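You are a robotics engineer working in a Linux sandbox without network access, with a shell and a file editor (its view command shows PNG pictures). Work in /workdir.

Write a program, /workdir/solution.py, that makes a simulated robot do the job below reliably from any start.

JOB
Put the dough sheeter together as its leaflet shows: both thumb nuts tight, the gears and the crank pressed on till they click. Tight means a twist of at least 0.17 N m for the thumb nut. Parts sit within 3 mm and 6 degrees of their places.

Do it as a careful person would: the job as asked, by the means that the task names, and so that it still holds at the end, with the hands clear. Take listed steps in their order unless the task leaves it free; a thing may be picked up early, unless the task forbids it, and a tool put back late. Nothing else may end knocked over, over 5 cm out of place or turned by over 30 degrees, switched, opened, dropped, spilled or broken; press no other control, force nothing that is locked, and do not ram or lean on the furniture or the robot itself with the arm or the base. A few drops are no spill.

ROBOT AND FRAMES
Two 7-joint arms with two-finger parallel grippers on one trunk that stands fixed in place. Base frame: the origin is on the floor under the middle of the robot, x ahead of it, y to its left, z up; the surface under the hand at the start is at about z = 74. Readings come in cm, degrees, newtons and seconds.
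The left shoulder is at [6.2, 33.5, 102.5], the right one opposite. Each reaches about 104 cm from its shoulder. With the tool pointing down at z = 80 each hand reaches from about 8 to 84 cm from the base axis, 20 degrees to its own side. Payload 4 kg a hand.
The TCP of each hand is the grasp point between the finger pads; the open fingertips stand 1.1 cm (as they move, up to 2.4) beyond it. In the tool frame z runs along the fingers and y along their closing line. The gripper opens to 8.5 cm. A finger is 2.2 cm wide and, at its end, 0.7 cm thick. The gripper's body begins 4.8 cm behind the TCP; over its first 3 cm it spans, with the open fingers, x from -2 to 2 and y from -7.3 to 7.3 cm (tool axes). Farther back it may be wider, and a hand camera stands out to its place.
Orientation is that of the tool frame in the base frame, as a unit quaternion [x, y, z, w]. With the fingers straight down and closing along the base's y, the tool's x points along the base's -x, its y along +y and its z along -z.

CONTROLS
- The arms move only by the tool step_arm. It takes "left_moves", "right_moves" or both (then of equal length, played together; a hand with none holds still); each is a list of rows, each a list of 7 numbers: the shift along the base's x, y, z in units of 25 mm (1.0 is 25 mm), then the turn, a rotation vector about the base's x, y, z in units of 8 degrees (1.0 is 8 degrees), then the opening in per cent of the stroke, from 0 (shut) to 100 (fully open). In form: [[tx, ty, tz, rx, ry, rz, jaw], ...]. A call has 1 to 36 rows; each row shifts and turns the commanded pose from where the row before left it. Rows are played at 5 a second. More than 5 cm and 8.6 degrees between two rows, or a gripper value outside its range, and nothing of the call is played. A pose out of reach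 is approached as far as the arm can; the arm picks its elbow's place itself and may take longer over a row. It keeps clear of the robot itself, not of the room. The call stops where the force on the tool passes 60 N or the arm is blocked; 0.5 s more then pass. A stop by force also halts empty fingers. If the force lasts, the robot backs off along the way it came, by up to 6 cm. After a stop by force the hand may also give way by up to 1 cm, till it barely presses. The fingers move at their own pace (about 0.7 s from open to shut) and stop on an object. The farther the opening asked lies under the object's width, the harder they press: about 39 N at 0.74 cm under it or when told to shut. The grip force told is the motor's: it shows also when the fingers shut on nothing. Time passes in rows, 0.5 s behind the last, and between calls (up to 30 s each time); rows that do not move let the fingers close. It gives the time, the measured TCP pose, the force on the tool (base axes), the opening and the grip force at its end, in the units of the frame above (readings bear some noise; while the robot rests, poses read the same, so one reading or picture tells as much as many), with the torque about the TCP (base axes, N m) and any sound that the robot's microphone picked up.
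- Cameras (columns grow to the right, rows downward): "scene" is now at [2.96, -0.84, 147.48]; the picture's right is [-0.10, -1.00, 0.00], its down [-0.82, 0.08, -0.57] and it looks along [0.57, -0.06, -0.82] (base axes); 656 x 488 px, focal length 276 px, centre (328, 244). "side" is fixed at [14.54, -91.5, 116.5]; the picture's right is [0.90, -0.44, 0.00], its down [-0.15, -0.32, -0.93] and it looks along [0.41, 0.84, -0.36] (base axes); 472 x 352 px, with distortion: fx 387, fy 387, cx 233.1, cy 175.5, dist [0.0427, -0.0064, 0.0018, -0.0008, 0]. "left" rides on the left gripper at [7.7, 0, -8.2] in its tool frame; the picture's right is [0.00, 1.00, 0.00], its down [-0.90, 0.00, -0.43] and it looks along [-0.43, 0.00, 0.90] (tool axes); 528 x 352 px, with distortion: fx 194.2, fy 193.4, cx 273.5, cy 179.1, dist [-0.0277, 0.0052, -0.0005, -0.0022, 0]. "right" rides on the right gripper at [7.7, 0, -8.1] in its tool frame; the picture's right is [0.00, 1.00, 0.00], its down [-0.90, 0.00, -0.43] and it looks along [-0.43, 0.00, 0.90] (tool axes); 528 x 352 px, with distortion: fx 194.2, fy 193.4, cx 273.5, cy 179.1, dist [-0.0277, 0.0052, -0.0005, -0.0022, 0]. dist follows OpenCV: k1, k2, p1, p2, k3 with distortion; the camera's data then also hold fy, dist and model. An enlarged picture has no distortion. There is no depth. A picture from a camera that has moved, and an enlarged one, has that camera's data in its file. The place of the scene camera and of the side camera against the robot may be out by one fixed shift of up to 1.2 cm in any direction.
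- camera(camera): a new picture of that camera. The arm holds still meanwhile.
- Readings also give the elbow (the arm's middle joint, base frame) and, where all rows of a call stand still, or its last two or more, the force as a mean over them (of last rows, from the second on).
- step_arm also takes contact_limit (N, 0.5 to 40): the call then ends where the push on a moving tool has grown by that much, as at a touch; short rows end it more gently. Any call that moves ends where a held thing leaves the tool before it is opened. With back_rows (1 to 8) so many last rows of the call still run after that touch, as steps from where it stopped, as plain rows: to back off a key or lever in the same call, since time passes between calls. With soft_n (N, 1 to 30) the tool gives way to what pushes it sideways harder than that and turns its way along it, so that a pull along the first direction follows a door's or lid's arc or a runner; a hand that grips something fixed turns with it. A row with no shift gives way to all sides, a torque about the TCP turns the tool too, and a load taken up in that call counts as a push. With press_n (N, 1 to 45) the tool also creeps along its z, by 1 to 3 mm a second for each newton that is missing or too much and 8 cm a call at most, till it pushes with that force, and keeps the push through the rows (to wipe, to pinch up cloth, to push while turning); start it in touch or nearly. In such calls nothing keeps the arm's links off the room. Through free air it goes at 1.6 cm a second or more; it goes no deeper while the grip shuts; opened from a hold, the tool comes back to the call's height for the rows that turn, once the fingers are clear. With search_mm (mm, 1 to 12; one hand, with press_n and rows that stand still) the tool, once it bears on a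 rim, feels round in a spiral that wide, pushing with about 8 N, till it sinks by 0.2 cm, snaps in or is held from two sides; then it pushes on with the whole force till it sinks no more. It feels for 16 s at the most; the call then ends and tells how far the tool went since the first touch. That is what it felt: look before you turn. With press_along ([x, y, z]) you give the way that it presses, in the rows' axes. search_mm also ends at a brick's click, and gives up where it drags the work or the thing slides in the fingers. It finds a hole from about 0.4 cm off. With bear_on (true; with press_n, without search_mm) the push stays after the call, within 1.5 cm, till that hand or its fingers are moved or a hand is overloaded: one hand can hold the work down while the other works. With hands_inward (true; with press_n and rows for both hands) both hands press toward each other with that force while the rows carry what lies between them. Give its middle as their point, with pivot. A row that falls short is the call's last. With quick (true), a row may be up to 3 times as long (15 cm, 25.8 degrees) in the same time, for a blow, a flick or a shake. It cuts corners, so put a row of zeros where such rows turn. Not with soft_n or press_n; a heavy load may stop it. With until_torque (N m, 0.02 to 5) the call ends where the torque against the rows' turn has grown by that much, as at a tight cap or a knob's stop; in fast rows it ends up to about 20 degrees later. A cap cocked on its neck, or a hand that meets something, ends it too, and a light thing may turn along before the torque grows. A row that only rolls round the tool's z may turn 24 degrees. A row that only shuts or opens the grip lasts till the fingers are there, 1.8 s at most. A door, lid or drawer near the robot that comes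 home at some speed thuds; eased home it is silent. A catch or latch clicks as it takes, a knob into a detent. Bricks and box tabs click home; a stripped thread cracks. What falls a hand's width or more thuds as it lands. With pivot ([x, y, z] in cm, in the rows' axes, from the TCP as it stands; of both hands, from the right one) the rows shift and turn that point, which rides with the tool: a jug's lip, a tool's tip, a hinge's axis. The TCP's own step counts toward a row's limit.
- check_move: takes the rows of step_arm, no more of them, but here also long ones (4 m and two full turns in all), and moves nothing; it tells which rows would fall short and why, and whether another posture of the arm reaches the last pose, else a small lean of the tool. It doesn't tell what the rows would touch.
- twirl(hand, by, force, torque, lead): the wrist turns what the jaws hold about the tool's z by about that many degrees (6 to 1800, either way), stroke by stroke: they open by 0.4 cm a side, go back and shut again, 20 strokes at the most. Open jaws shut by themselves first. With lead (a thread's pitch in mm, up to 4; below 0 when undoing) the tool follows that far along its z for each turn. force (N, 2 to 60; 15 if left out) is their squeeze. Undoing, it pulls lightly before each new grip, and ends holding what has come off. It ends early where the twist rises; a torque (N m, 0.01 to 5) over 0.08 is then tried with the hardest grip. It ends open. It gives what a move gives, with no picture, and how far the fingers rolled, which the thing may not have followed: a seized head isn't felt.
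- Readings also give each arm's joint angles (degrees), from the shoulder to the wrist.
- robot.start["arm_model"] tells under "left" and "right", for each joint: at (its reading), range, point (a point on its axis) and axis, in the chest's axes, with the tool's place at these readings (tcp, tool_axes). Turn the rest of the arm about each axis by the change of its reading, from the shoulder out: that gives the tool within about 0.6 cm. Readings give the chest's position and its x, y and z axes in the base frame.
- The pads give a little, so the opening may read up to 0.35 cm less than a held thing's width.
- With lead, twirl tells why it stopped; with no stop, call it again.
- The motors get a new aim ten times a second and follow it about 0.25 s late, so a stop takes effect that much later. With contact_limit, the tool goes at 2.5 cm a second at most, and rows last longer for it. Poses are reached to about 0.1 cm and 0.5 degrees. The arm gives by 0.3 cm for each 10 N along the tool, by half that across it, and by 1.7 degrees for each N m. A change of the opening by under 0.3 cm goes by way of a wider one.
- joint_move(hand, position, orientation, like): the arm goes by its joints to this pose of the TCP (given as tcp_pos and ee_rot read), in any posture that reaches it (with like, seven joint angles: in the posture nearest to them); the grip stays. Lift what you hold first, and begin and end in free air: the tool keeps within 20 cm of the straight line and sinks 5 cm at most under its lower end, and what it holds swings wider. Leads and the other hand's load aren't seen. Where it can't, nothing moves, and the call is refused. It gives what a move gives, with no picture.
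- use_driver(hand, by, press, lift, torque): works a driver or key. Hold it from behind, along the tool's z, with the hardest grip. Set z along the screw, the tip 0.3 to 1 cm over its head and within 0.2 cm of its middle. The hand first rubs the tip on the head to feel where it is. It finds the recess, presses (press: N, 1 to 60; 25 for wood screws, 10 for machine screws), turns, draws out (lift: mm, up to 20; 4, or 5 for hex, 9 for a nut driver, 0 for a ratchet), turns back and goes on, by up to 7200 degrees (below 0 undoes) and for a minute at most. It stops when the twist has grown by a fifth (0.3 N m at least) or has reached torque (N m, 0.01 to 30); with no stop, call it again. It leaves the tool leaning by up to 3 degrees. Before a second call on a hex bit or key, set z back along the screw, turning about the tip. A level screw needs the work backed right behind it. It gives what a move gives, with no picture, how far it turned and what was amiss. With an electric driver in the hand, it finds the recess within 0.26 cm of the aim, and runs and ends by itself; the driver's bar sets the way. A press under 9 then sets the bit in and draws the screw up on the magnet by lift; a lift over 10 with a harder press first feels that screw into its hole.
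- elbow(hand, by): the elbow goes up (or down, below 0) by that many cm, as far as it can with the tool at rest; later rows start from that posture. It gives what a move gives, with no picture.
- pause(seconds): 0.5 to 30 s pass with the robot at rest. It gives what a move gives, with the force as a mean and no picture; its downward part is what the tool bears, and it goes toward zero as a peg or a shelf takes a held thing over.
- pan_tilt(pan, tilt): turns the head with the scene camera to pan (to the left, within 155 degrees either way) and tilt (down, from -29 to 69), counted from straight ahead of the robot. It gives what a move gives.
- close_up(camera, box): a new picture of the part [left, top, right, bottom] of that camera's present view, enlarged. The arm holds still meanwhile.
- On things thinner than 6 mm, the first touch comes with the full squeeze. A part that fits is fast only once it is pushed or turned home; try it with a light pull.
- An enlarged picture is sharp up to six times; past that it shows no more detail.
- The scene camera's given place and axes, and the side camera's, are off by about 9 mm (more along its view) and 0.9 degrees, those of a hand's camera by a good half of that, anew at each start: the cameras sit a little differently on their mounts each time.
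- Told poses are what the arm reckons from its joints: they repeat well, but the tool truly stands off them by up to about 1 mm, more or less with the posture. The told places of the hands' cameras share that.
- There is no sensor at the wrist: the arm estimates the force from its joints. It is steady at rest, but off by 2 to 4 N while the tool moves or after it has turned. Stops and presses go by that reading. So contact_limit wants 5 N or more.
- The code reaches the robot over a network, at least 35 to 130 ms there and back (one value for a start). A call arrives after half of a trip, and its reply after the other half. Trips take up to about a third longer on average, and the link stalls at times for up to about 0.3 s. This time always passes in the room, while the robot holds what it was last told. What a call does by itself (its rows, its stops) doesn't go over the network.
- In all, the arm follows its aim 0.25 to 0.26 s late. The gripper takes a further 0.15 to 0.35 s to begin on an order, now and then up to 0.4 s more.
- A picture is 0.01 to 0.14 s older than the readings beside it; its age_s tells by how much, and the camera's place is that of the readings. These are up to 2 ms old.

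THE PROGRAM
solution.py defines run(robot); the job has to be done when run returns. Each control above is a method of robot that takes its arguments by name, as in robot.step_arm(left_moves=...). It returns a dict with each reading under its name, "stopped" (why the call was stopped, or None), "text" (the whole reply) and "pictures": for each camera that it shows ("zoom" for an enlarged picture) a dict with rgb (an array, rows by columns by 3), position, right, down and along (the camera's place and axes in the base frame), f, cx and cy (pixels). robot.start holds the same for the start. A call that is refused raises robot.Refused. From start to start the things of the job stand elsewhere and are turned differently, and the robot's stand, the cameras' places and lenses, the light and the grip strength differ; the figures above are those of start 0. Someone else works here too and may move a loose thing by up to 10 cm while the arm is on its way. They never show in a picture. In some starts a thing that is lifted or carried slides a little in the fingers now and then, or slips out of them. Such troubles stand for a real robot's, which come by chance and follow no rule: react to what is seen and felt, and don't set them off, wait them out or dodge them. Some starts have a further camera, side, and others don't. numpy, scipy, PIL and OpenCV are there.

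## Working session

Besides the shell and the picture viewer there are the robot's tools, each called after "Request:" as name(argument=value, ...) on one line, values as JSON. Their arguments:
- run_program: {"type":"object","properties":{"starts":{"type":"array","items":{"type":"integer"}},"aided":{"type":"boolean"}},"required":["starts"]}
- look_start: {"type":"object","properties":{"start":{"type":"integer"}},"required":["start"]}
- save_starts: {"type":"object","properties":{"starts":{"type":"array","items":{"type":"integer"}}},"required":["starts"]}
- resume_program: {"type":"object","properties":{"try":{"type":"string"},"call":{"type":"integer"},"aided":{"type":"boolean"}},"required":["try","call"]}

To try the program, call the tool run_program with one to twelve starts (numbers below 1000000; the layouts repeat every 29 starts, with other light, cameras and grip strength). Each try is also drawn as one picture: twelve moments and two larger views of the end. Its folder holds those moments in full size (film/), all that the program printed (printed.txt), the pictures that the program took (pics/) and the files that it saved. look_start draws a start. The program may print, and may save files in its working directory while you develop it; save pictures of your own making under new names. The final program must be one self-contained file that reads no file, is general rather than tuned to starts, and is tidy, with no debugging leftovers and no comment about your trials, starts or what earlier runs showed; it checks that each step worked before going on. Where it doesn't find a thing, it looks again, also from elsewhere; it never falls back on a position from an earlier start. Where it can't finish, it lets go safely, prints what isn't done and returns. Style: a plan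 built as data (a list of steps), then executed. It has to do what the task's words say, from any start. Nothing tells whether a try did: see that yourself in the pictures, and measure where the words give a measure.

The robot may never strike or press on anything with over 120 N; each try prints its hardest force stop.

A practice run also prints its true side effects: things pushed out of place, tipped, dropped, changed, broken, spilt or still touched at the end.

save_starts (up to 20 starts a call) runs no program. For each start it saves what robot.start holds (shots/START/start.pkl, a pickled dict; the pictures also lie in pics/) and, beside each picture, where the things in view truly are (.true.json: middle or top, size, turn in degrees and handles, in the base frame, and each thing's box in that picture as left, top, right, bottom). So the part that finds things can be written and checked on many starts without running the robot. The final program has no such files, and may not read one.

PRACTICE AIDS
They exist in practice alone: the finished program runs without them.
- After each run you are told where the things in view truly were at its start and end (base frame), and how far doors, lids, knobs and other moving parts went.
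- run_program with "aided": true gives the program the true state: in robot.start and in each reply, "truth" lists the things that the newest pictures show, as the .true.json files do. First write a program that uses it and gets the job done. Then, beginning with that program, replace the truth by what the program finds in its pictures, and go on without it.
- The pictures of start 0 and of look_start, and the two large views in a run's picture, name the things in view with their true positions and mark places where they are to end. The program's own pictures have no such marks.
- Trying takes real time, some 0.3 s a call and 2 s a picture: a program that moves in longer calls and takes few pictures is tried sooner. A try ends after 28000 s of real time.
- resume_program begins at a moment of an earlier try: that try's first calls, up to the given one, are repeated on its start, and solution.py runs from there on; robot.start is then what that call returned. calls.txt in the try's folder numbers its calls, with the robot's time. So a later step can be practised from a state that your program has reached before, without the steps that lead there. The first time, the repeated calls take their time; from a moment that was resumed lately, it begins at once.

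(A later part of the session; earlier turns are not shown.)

```bash
cd /workdir && ls && ls src tools dev runs | head -150 && wc -l src/* && cat src/00_head.py src/10_geom.py
```

```text
data
dev
pics
runs
shots
solution.py
src
start0
tools
view
dev:
base.py
exp.py

runs:
003_start0
004_start9
005_start9
006_start9
007_start9
008_start9
009_start9
010_start9
011_start9
012_start9
013_start9
014_start9
015_start0
015_start1
015_start10
015_start11
015_start2
015_start3
015_start4
015_start5
015_start6
015_start7
015_start8
015_start9
016_start12
016_start13
016_start14
016_start15
016_start16
016_start17
016_start18
016_start19
016_start20
016_start21
016_start22
016_start23
017_start24
017_start25
017_start26
017_start27
017_start28

src:
00_head.py
10_geom.py
30_fit.py

tools:
ba.py
core.py
fit_frame.py
fit_more.py
fit_parts.py
log.sh
mont.py
ortho.py
pfit.py
show.py
truth.py
   15 src/00_head.py
  183 src/10_geom.py
  161 src/30_fit.py
  359 total
"""Put the dough sheeter together as its leaflet shows.

Lengths are in cm, angles in degrees; a pose is a 4 x 4 matrix. Every part is
described by a few convex solids. The same solids serve to find the part in a
picture (its edges are fitted to the picture's) and to keep the hands clear.
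The job itself is the list PLAN near the end of the file.
"""
import itertools
from dataclasses import dataclass, field

import cv2
import numpy as np
from scipy.spatial import ConvexHull
from scipy.spatial.transform import Rotation


# ---------------------------------------------------------------------------
# Poses and solids
# ---------------------------------------------------------------------------

X, Y, Z = np.eye(3)


def unit(v):
    v = np.asarray(v, float)
    return v / np.maximum(np.linalg.norm(v, axis=-1, keepdims=True), 1e-12)


def pose(place=(0, 0, 0), axes=np.eye(3)):
    matrix = np.eye(4)
    matrix[:3, :3], matrix[:3, 3] = axes, place
    return matrix


def shift(x=0.0, y=0.0, z=0.0):
    return pose((x, y, z))


def turn(vector):
    """The pose that turns by a rotation vector."""
    return pose(axes=cv2.Rodrigues(np.radians(np.asarray(vector, float)))[0])


def turn_about(point, vector):
    return pose(point) @ turn(vector) @ pose(-np.asarray(point))


def turn_of(matrix):
    return np.degrees(Rotation.from_matrix(matrix[:3, :3]).as_rotvec())


def inverse(matrix):
    back = matrix[:3, :3].T
    return pose(-back @ matrix[:3, 3], back)


def apply(matrix, points):
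    return np.asarray(points) @ matrix[:3, :3].T + matrix[:3, 3]


def nudge(six):
    """The pose of a shift (first three) and a rotation vector (last three)."""
    return pose(six[:3]) @ turn(six[3:])


def difference(a, b):
    """Shift and turn that lead from pose a to pose b, in the axes of a."""
    step = inverse(a) @ b
    return np.r_[step[:3, 3], turn_of(step)]


def distance(a, b):
    """How far apart two poses are, and by what angle."""
    six = difference(a, b)
    return np.linalg.norm(six[:3]), np.linalg.norm(six[3:])


def heading(vector):
    return np.degrees(np.arctan2(vector[1], vector[0]))


def span(extent):
    return (-extent, extent) if np.isscalar(extent) else extent


def box(x, y, z):
    """Corners of a box; each extent is (low, high) or a half width."""
    return np.array(list(itertools.product(span(x), span(y), span(z))), float)


def prism(axis, extent, outline):
    """A convex outline drawn out along an axis (0, 1 or 2)."""
    outline = np.array(outline, float)
    return np.vstack([np.insert(outline, axis, end, axis=1) for end in span(extent)])


def lathe(axis, centre, profile, sides=24):
    """A turned solid; the profile lists (place along the axis, radius)."""
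    angles = np.arange(sides) * 2 * np.pi / sides
    circle = np.c_[np.cos(angles), np.sin(angles)]
    return np.vstack([np.insert(circle * r + centre, axis, at, axis=1) for at, r in profile])


def mirrored(axis, solids):
    flip = np.where(np.arange(3) == axis, -1, 1)
    return list(solids) + [solid * flip for solid in solids]


def both_sides(outline):
    return list(outline) + [(-u, v) for u, v in outline]


class Shape:
    """Convex solids with points sampled along their edges.

    rims are the mouths of holes, as (ring of points, the way the hole opens).
    bulk are solids that hide and block, but whose edges are not looked for.
    """

    def __init__(self, solids, rims=(), bulk=(), spacing=0.25):
        self.solids = list(solids) + list(bulk)
        hulls = [ConvexHull(solid) for solid in self.solids]
        self.planes = [np.unique(hull.equations.round(5), axis=0) for hull in hulls]
        self.low = np.array([solid.min(0) for solid in self.solids])
        self.high = np.array([solid.max(0) for solid in self.solids])
        self.corners = box(*zip(self.low.min(0), self.high.max(0)))
        self.middle = self.corners.mean(0)
        self.radius = np.linalg.norm(self.corners[0] - self.middle)
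        edges = [edge for hull in hulls[:len(solids)] for edge in self.hull_edges(hull)]
        for ring, normal in rims:
            edges += [(a, b, normal, normal, True) for a, b in zip(ring, np.roll(ring, 1, 0))]
        rows = []
        for a, b, one, other, sharp in edges:
            count = max(1, round(np.linalg.norm(b - a) / spacing))
            piece = (b - a) / count
            rows += [np.r_[a + (k + 0.5) * piece, piece, one, other, sharp] for k in range(count)]
        rows = np.array(rows).reshape(-1, 13)
        rows = rows[self.shows(rows[:, :3], unit(rows[:, 3:6]), rows[:, 6:9], rows[:, 12] > 0)]
        self.points, self.pieces = rows[:, :3], rows[:, 3:6]
        self.faces, self.sharp = (rows[:, 6:9], rows[:, 9:12]), rows[:, 12] > 0

    @staticmethod
    def hull_edges(hull):
        for face, neighbours in enumerate(hull.neighbors):
            for corner, other in enumerate(neighbours):
                normals = hull.equations[[face, other], :3]
                bend = normals[0] @ normals[1]
                if face < other and bend < 0.9999:
                    a, b = hull.points[np.delete(hull.simplices[face], corner)]
                    yield a, b, normals[0], normals[1], bend < 0.6

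    def shows(self, points, along, normal, sharp):
        """Tell real edges from those buried in a neighbouring solid or flush with it."""
        angles = np.radians(np.arange(7.5, 360, 15))
        across = np.cross(along, normal)
        around = np.array([points + 0.02 * (np.cos(a) * normal + np.sin(a) * across)
                           for a in angles])
        filled = (self.clearance(around.reshape(-1, 3), 0.1) < 0).reshape(len(angles), -1).sum(0)
        touched = sum((points @ p[:, :3].T + p[:, 3]).max(1) < 0.01 for p in self.planes)
        return (touched < 2) | ((filled < 22) & (abs(filled - 12) > 2) & sharp)

    def clearance(self, points, cap):
        """How far each point is outside (below zero: inside), up to cap."""
        gaps = np.full(len(points), float(cap))
        near = np.flatnonzero(((points > self.corners[0] - cap)
                               & (points < self.corners[-1] + cap)).all(1))
        if len(near):
            points = points[near]
            overlap = ((self.low - cap < points.max(0)) & (self.high + cap > points.min(0))).all(1)
            for k in np.flatnonzero(overlap):
                planes = self.planes[k]
                gaps[near] = np.minimum(gaps[near], (points @ planes[:, :3].T + planes[:, 3]).max(1))
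        return gaps

    def hides(self, eye, points, margin):
        """Which points are hidden from the eye by the solids, grown by margin."""
        hidden = np.zeros(len(points), bool)
        rays = points - eye
        lengths = np.linalg.norm(rays, axis=1)
        centres = (self.low + self.high) / 2 - eye
        radii = np.linalg.norm(self.high - self.low, axis=1) / 2 + 2 * abs(margin)
        ahead = (rays / lengths[:, None]) @ centres.T
        near = ((centres ** 2).sum(1) - ahead ** 2 < radii ** 2) & (ahead - radii < lengths[:, None])
        for k in np.flatnonzero(near.any(0)):
            which, planes = np.flatnonzero(near[:, k] & ~hidden), self.planes[k]
            rate = rays[which] @ planes[:, :3].T + 1e-12
            crossing = -(planes[:, :3] @ eye + planes[:, 3] - margin) / rate
            enters = np.where(rate < 0, crossing, 0).max(1, initial=0)
            leaves = np.where(rate > 0, crossing, 1).min(1, initial=1)
            hidden[which] = enters < leaves
        return hidden

    def edges_seen(self, eye):
        """Indices of the edge points that show from the eye."""
        one, other = (((eye - self.points) * normal).sum(1) > 0 for normal in self.faces)
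        which = np.flatnonzero((one != other) | (one & self.sharp))
        return which[~self.hides(eye, self.points[which], -0.015)]
```

```bash
cd /workdir && cat src/30_fit.py && cat tools/core.py && cat solution.py
```

```text
# ---------------------------------------------------------------------------
# Fitting shapes to pictures
# ---------------------------------------------------------------------------

class Belief:
    """A pose, and how far it may be off (three shifts and three turns, own axes)."""

    def __init__(self, matrix, spread=(0,) * 6):
        self.pose = self.prior = matrix
        self.spread = np.array(spread, float)


class View:
    """A picture without distortion, taken by a camera that sits at mount on a carrier."""

    def __init__(self, picture, carrier, mount):
        self.rgb = picture["rgb"]
        self.smooth = cv2.GaussianBlur(np.sqrt(self.rgb.astype(np.float32) + 8) * 24, (0, 0), 0.8)
        self.focal = picture["f"]
        self.centre = np.array([picture["cx"], picture["cy"]]) - 0.5
        self.size = np.array(self.rgb.shape[1::-1])
        self.carrier, self.mount = carrier, mount
        self.screens = []

    @property
    def pose(self):
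        return self.carrier.pose @ self.mount.pose

    def project(self, local):
        return local[..., :2] / np.maximum(local[..., 2:], 0.5) * self.focal + self.centre

    def pixels(self, points):
        return self.project(apply(inverse(self.pose), points))

    def contains(self, pixels, border=3):
        return ((pixels > border) & (pixels < self.size - 1 - border)).all(-1)

    def on_level(self, pixels, height):
        """Where the rays through these pixels meet a level plane."""
        flat = (np.asarray(pixels, float) - self.centre) / self.focal
        rays = np.insert(flat, 2, 1, axis=-1) @ self.pose[:3, :3].T
        return self.pose[:3, 3] + rays * (height - self.pose[2, 3]) / rays[..., 2:]


def sample(image, pixels):
    """The image's values at an array of pixel places."""
    grid = pixels.reshape(len(pixels), -1, 2).astype(np.float32)
    values = cv2.remap(image, grid, None, cv2.INTER_LINEAR, borderMode=cv2.BORDER_REPLICATE)
    return values.reshape(*pixels.shape[:-1], -1)


def screened(eye, points, screens):
    """Which points are hidden from the eye by any of the (shape, pose, margin) screens."""
    hidden = np.zeros(len(points), bool)
    for shape, where, margin in screens:
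        back = inverse(where)
        hidden |= shape.hides(apply(back, eye), apply(back, points), margin)
    return hidden


class Sighting:
    """One shape in one view. Its pose is the product of the beliefs in chain."""

    def __init__(self, view, shape, chain, screens=()):
        self.view, self.shape, self.chain = view, shape, chain
        self.screens = list(screens) + view.screens

    def placed(self):
        matrix = np.eye(4)
        for belief in self.chain:
            matrix = matrix @ belief.pose
        return matrix

    def to_camera(self):
        return inverse(self.view.pose) @ self.placed()

    def outline(self):
        """Choose the edge points that show, and find their pixels and directions."""
        view, matrix = self.view, self.to_camera()
        which = self.shape.edges_seen(inverse(matrix)[:3, 3])
        which = which[view.contains(view.project(apply(matrix, self.shape.points[which])))]
        world = apply(self.placed(), self.shape.points[which])
        which = which[~screened(view.pose[:3, 3], world, self.screens)]
        self.which, self.points = which, self.shape.points[which]
        local = apply(matrix, self.points)
        self.pixels = view.project(local)
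        along = view.project(apply(matrix, self.points + self.shape.pieces[which])) - self.pixels
        self.scale = view.focal / np.maximum(local[:, 2], 0.5)
        self.lengths = np.linalg.norm(along, axis=1) / self.scale
        self.normals = unit(along)[:, ::-1] * [1, -1]

    def search(self, reach):
        """Collect the picture's edges within reach (cm) across each edge point."""
        self.outline()
        if not len(self.points):
            self.offsets = self.strengths = np.zeros((0, 1))
            return
        half = int(np.clip(reach * np.median(self.scale), 2, 60)) + 3
        steps = np.arange(-half, half + 1)
        line = self.pixels[:, None] + steps[:, None] * self.normals[:, None]
        aside = (self.normals[:, ::-1] * [1.5, -1.5])[:, None]
        strips = [sample(self.view.smooth, line + k * aside) for k in (-1, 0, 1)]
        mean = sum(strips) / 3
        across = np.linalg.norm(mean[:, 2:] - mean[:, :-2], axis=2) / 2
        along = np.linalg.norm(strips[2] - strips[0], axis=2)[:, 2:-2] / 3
        before, here, after = across[:, :-2], across[:, 1:-1], across[:, 2:]
        nearby = cv2.dilate(here, np.ones((1, 9), np.uint8))
        peak = (here > before) & (here >= after) & (here > 1.6 * along) & (here > 0.4 * nearby)
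        peak &= self.view.contains(line[:, 2:-2])
        strengths = peak * here ** 2 / (here ** 2 + 6.0 ** 2) * (0.6 + 0.4 * here / (here + 25))
        offsets = steps[2:-2] + peak * (after - before) / np.maximum(4 * here - 2 * (before + after), 1e-6)
        best = np.argsort(-strengths, axis=1)[:, :4]
        self.strengths = np.take_along_axis(strengths, best, 1)
        self.offsets = np.take_along_axis(offsets, best, 1)

    def moved(self):
        """How far each edge point has moved across its edge since the search, in pixels."""
        pixels = self.view.project(apply(self.to_camera(), self.points))
        return ((pixels - self.pixels) * self.normals).sum(1)

    def matches(self, blur):
        """Each point's miss (pixels) and how well it is matched, for a tolerance of blur (cm)."""
        misses = self.offsets - self.moved()[:, None]
        width = np.maximum(blur * self.scale, 0.9)[:, None]
        merit = self.strengths / (1 + (misses / width) ** 2 / 2) ** 2
        best = merit.argmax(1)[:, None]
        return np.take_along_axis(misses, best, 1)[:, 0], merit.max(1)


def fit(sightings, beliefs, reaches=(0.6, 0.25, 0.12)):
    """Move the beliefs till the shapes' edges lie on the pictures' edges.

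    Gives the share of the edge length that is matched, and that length.
    """
    freedoms = [(b, k) for b in beliefs for k in np.flatnonzero(b.spread)]
    spreads = np.array([b.spread[k] for b, k in freedoms])
    for reach in reaches:
        for sighting in sightings:
            sighting.search(reach)
        slopes = [np.zeros((len(s.points), len(freedoms))) for s in sightings]
        for column, (belief, k) in enumerate(freedoms):
            kept, belief.pose = belief.pose, belief.pose @ nudge(np.eye(6)[k] * 0.01)
            for s, slope in zip(sightings, slopes):
                if belief in (s.view.carrier, s.view.mount, *s.chain):
                    slope[:, column] = s.moved() / 0.01
            belief.pose = kept
        for blur in np.geomspace(0.7, 0.25, 5 if freedoms else 0) * reach:
            strayed = np.concatenate([difference(b.prior, b.pose)[b.spread > 0] for b in beliefs])
            matrix, pull = np.diag(spreads ** -2), -strayed / spreads ** 2
            for s, slope in zip(sightings, slopes):
                misses, merit = s.matches(blur)
                weights = merit * s.lengths / (0.5 ** 2 + ((0.02 + 0.3 * blur) * s.scale) ** 2)
                matrix += slope.T @ (slope * weights[:, None])
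                pull += slope.T @ (weights * misses)
            steps = iter(np.linalg.solve(matrix, pull))
            for belief in beliefs:
                belief.pose = belief.pose @ nudge([next(steps) if s else 0 for s in belief.spread])
    matched = sum(s.matches(0.05)[1] @ s.lengths for s in sightings)
    return matched / max(sum(s.lengths.sum() for s in sightings), 1.0), matched

import glob,sys,pickle,time
sys.path.insert(0,'/workdir/tools')
for _f in sorted(glob.glob('/workdir/src/*.py')): exec(compile(open(_f).read(),_f,'exec'))
from ortho import pack
np.set_printoptions(precision=3,suppress=True,linewidth=200)
def draw(sightings,scale=1,flip=False,label='',view=None):
    v=view or sightings[0].view; im=cv2.resize(v.rgb[:,:,::-1],None,fx=scale,fy=scale,interpolation=cv2.INTER_CUBIC)
    for s in sightings:
        s.search(0.12); m=s.matches(0.05)[1]
        for p,k in zip(s.pixels,m):
            q=((p+0.5)*scale-0.5)
            cv2.circle(im,tuple(int(a) for a in np.round(q*16)),10,(0,255,0) if k>0.25 else (255,0,255),-1,cv2.LINE_AA,4)
    if flip: im=im[::-1,::-1].copy()
    cv2.putText(im,label,(5,16),0,0.5,(255,0,0),2)
    return im
import numpy as np, time, pickle, os
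from scipy.spatial.transform import Rotation as Ro
np.set_printoptions(precision=3,suppress=True,linewidth=200)
def unit(v): v=np.asarray(v,float); return v/np.linalg.norm(v)
def rot(axis,deg): return Ro.from_rotvec(unit(axis)*np.radians(deg)).as_matrix()
X,Y,Z=np.eye(3)
DOWN=np.diag([-1.,1,-1])
def down(yaw=0): return rot(Z,yaw)@DOWN
class Bot:
    def __init__(s,robot):
        s.r=robot; s.s=dict(robot.start); s.jaw={'left':100,'right':100}; s.shots=[]
    def call(s,name,**k):
        t=time.time()
        r=getattr(s.r,name)(**k); s.s.update(r); s.last=r; s.dt=time.time()-t
        return r
    def pose(s,h): return np.array(s.s[h+'_tcp_pos']),Ro.from_quat(s.s[h+'_ee_rot']).as_matrix()
    def rows(s,h,p,R,step=4.5,turn=8.):
        p0,R0=s.pose(h)
        if p is None: p=p0
        if R is None: R=R0
        d=np.asarray(p)-p0; w=np.degrees(Ro.from_matrix(R@R0.T).as_rotvec())
        n=int(max(1,np.ceil(np.linalg.norm(d)/step),np.ceil(np.linalg.norm(w)/turn)))
        return [[*map(float,d/n/2.5),*map(float,w/n/8),s.jaw[h]]]*n
    def move(s,h,p=None,R=None,jaw=None,step=4.5,say=True,**k):
        if jaw is not None: s.jaw[h]=float(jaw)
        rows=s.rows(h,p,R,step)
        for i in range(0,len(rows),36):
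            r=s.call('step_arm',**{h+'_moves':rows[i:i+36]},**k)
            if r['stopped']: break
        q,Q=s.pose(h)
        if say: print('move',h,q,'err',q-p if p is not None else '',np.degrees(Ro.from_matrix(Q@R.T).as_rotvec()) if R is not None else '','F',r[h+'_wrist_force'],'w',r[h+'_grip_width'],'j',r[h+'_joint angles'],r['stopped'] or '','t',r['time'],'dt %.1f'%s.dt)
        return r
    def shot(s,cam,target=None,zoom=1,tag=''):
        if target is None and zoom==1:
            r=s.call('camera',camera=cam); p=r['pictures'][cam]
        else:
            c=s.r.start['pictures'][cam] if cam in s.r.start.get('pictures',{}) else CAM[cam]
            H,W=(352,528) if cam in('left','right') else (488,656)
            if cam in('left','right'):
                q,Q=s.pose(cam); C=Q@CAMR; o=q+Q@CAMP
            else:
                C=np.c_[c['right'],c['down'],c['along']]; o=np.array(c['position'])
            v=C.T@(np.asarray(target)-o); u=np.array([c['cx'],c['cy']])+c['f']*v[:2]/v[2]
            hw=np.array([W,H])/zoom/2; u=np.clip(u,hw,[W,H]-hw)
            r=s.call('close_up',camera=cam,box=[float(a) for a in (*(u-hw),*(u+hw))]); p=r['pictures']['zoom']
        p=dict(p); p['cam']=cam; p['tag']=tag; p['state']={k:v for k,v in s.s.items() if k not in('pictures','text')}
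        s.shots.append(p)
        print('shot',len(s.shots)-1,cam,tag,p['f'],p['rgb'].shape,'dt %.1f'%s.dt)
        return p
    def save(s): pickle.dump(s.shots,open('shots.pkl','wb'))
CAMP=np.array([7.7,0,-8.15]); a=np.radians(25.55)
CAMR=np.c_[[0,1,0],[-np.cos(a),0,-np.sin(a)],[-np.sin(a),0,np.cos(a)]]
def viewpose(target,yaw,pitch,dist,up=12):
    """camera looks at target; pitch 0 = straight down, + = looking along heading yaw"""
    R=rot(Z,yaw)@rot(Y,-(pitch+up-25.55))@DOWN
    d=rot(Z,yaw)@np.array([np.sin(np.radians(pitch)),0,-np.cos(np.radians(pitch))])
    return np.asarray(target)-d*dist-R@CAMP,R
def rodr(a,t):
    K=np.array([[0,-a[2],a[1]],[a[2],0,-a[0]],[-a[1],a[0],0]])
    return np.eye(3)+np.sin(t)*K+(1-np.cos(t))*K@K
class Kin:
    def __init__(s,start,h):
        m=start['arm_model'][h]; c=np.array(start['chest position'])
        s.at=np.array(m['at']); s.lim=np.array(m['range']); s.pt=np.array(m['point'])+c; s.ax=np.array([unit(a) for a in m['axis']])
        s.tcp=np.array(m['tcp'])+c; s.R=Ro.from_matrix(np.array(m['tool_axes']).T).as_matrix(); s.sg=1 if h=='left' else -1
    def fk(s,q):
        R=np.eye(3); t=np.zeros(3); P=[];A=[]
        for i in range(7):
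            P.append(R@s.pt[i]+t); A.append(R@s.ax[i])
            Q=rodr(s.ax[i],np.radians(q[i]-s.at[i])); t=t+R@(s.pt[i]-Q@s.pt[i]); R=R@Q
        return R@s.tcp+t,R@s.R,np.array(P),np.array(A)
    def ik(s,p,R,j3=0):
        d=p-31*R[:,2]-s.pt[1]; hd=np.degrees(np.arctan2(d[1],d[0])); yaw=np.degrees(np.arctan2(-R[0,1],R[1,1]))
        q=np.array([-s.sg*hd,30,j3,80,0,70,s.sg*((hd-yaw)%360-180)])
        free=[0,1,3,4,5,6]
        for it in range(60):
            t,Q,P,A=s.fk(q); e=np.r_[p-t,30*Ro.from_matrix(R@Q.T).as_rotvec()]
            if np.linalg.norm(e)<0.01: break
            J=np.r_[np.cross(A,t-P).T,30*A.T][:,free]
            dq=np.linalg.solve(J.T@J+4*np.eye(6),J.T@e); dq*=min(1,0.4/np.abs(dq).max()); q[free]+=np.degrees(dq)
        else: return None
        q=(q+180)%360-180
        return q
    def best(s,p,R):
        o=[]
        for j3 in (0,-25,25,-50,50,-80,80,-110,110):
            q=s.ik(p,R,j3)
            if q is not None:
                m=min((q-s.lim[:,0]).min(),(s.lim[:,1]-q).min())
                if m>3: return q
def jmove(b,h,p,R):
    q=Kin(b.r.start,h).best(np.asarray(p,float),R)
    if q is None: print('no ik',h,p); return False
    try: r=b.call('joint_move',hand=h,position=[float(a) for a in p],orientation=[float(a) for a in Ro.from_matrix(R).as_quat()],like=[float(a) for a in q])
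    except b.r.Refused as e: print('refused',e); return False
    print('jmove',h,b.pose(h)[0]-p,q,r[h+'_joint angles'],r['stopped'],r['time'],'dt %.1f'%b.dt)
    return True
def things(robot,name): return [t for t in robot.start['truth'] if t['name']==name]
def P(p=(0,0,0),R=np.eye(3)):
    T=np.eye(4);T[:3,:3]=R;T[:3,3]=p;return T
def at(x,y,yaw,z=74): return P((x,y,z),rot(Z,yaw))
FR=at(44.18,3.995,-99.24)
def tip(w): return 1.1+np.sqrt(5.75**2-(w/2-0.57)**2)-4.4
def jaw(w): return float(np.clip(w/8.5*100,0,100))
def up(T,d): return P((0,0,d))@T
def mv(b,h,T,**k): return b.move(h,T[:3,3],T[:3,:3],**k)
def jm(b,h,T): return jmove(b,h,T[:3,3],T[:3,:3])
def cur(b,h): return P(*b.pose(h))
def loc(b,h,G): 
    T=np.linalg.inv(FR)@cur(b,h)@np.linalg.inv(G); return T[:3,3]
def grip(b,h,w):
    b.jaw[h]=jaw(w); r=b.call('step_arm',**{h+'_moves':[[0]*6+[b.jaw[h]]]*3}); print(' grip',w,r[h+'_grip_width'],r[h+'_gripper_force'],r[h+'_wrist_force'],r[h+'_torque'],r[h+'_tcp_pos'],r['stopped'],r.get('sound')); return r
def truth(b,*names):
    r=b.call('camera',camera='scene')
    for t in r['truth']:
        if t['name'] in names: print('   TRUE',t['name'],t['centre'],(np.linalg.inv(FR)@np.r_[t['centre'],1])[:3],t['yaw'],t['tilt'],t['foot_top_z'],{k:v for k,v in t.items() if k not in('name','centre','yaw','tilt','foot_top_z','size','box')})
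def pick(b,h,T,G,w,zs=100):
    T=T@G; jm(b,h,up(T,zs-T[2,3])); mv(b,h,up(T,5),jaw=jaw(w+1.6),say=False); mv(b,h,T,step=1.5); grip(b,h,0); mv(b,h,up(T,3),step=1,say=False); mv(b,h,up(T,zs-T[2,3]))
    b.shot(h,tag='held'); b.shot(h,b.pose(h)[0],2)
def place(b,h,S,G,w,rise,zs=100,lim=8):
    T=FR@S@G; jm(b,h,up(T,zs-T[2,3])); mv(b,h,up(T,rise),step=2); b.shot(h,tag='hover')
    r=mv(b,h,up(T,-0.5),step=0.3,contact_limit=lim); print('  seat',loc(b,h,G),'want',S[:3,3],r.get('sound')); b.shot(h,tag='seat')
    grip(b,h,w+1); mv(b,h,up(T,zs-T[2,3]),step=2,say=False)
def park(b,h): jmove(b,h,[30,60 if h=='left' else -60,105],down(-90 if h=='left' else 90))
def resume(robot):
    s0=pickle.load(open('/workdir/shots/9/start.pkl','rb'))
    st=dict(s0); st.update({k:v for k,v in robot.start.items() if k!='pictures'}); robot.start.update(st)
    b=Bot(robot); b.call('pause',seconds=0.5)
    for h in b.jaw: b.jaw[h]=0 if b.s[h+'_gripper_force']>10 else jaw(b.s[h+'_grip_width'])
    return b
def brief(r,h): return {k:v for k,v in r.items() if k not in ('text','truth','pictures','chest position','chest axes','head pan, tilt','time') and not k.startswith('left') and not k.startswith('right')}
def run(robot):
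    b=Bot(robot); t=time.time()
    for h in ('left','right'):
        p,R=b.pose(h); b.move(h,[p[0],p[1],112],say=False)
    park(b,'left'); park(b,'right')
    b.call('pan_tilt',pan=0,tilt=50)
    p=b.call('camera',camera='scene')['pictures']['scene']; H,W=p['rgb'].shape[:2]
    out=[dict(p)]
    for j in range(3):
        for i in range(4):
            out.append(dict(b.call('close_up',camera='scene',box=[i*W/4,j*H/4+20,(i+1)*W/4,(j+1)*H/4+20])['pictures']['zoom']))
    pickle.dump(out,open('survey.pkl','wb'))
    print(t,time.time())
```

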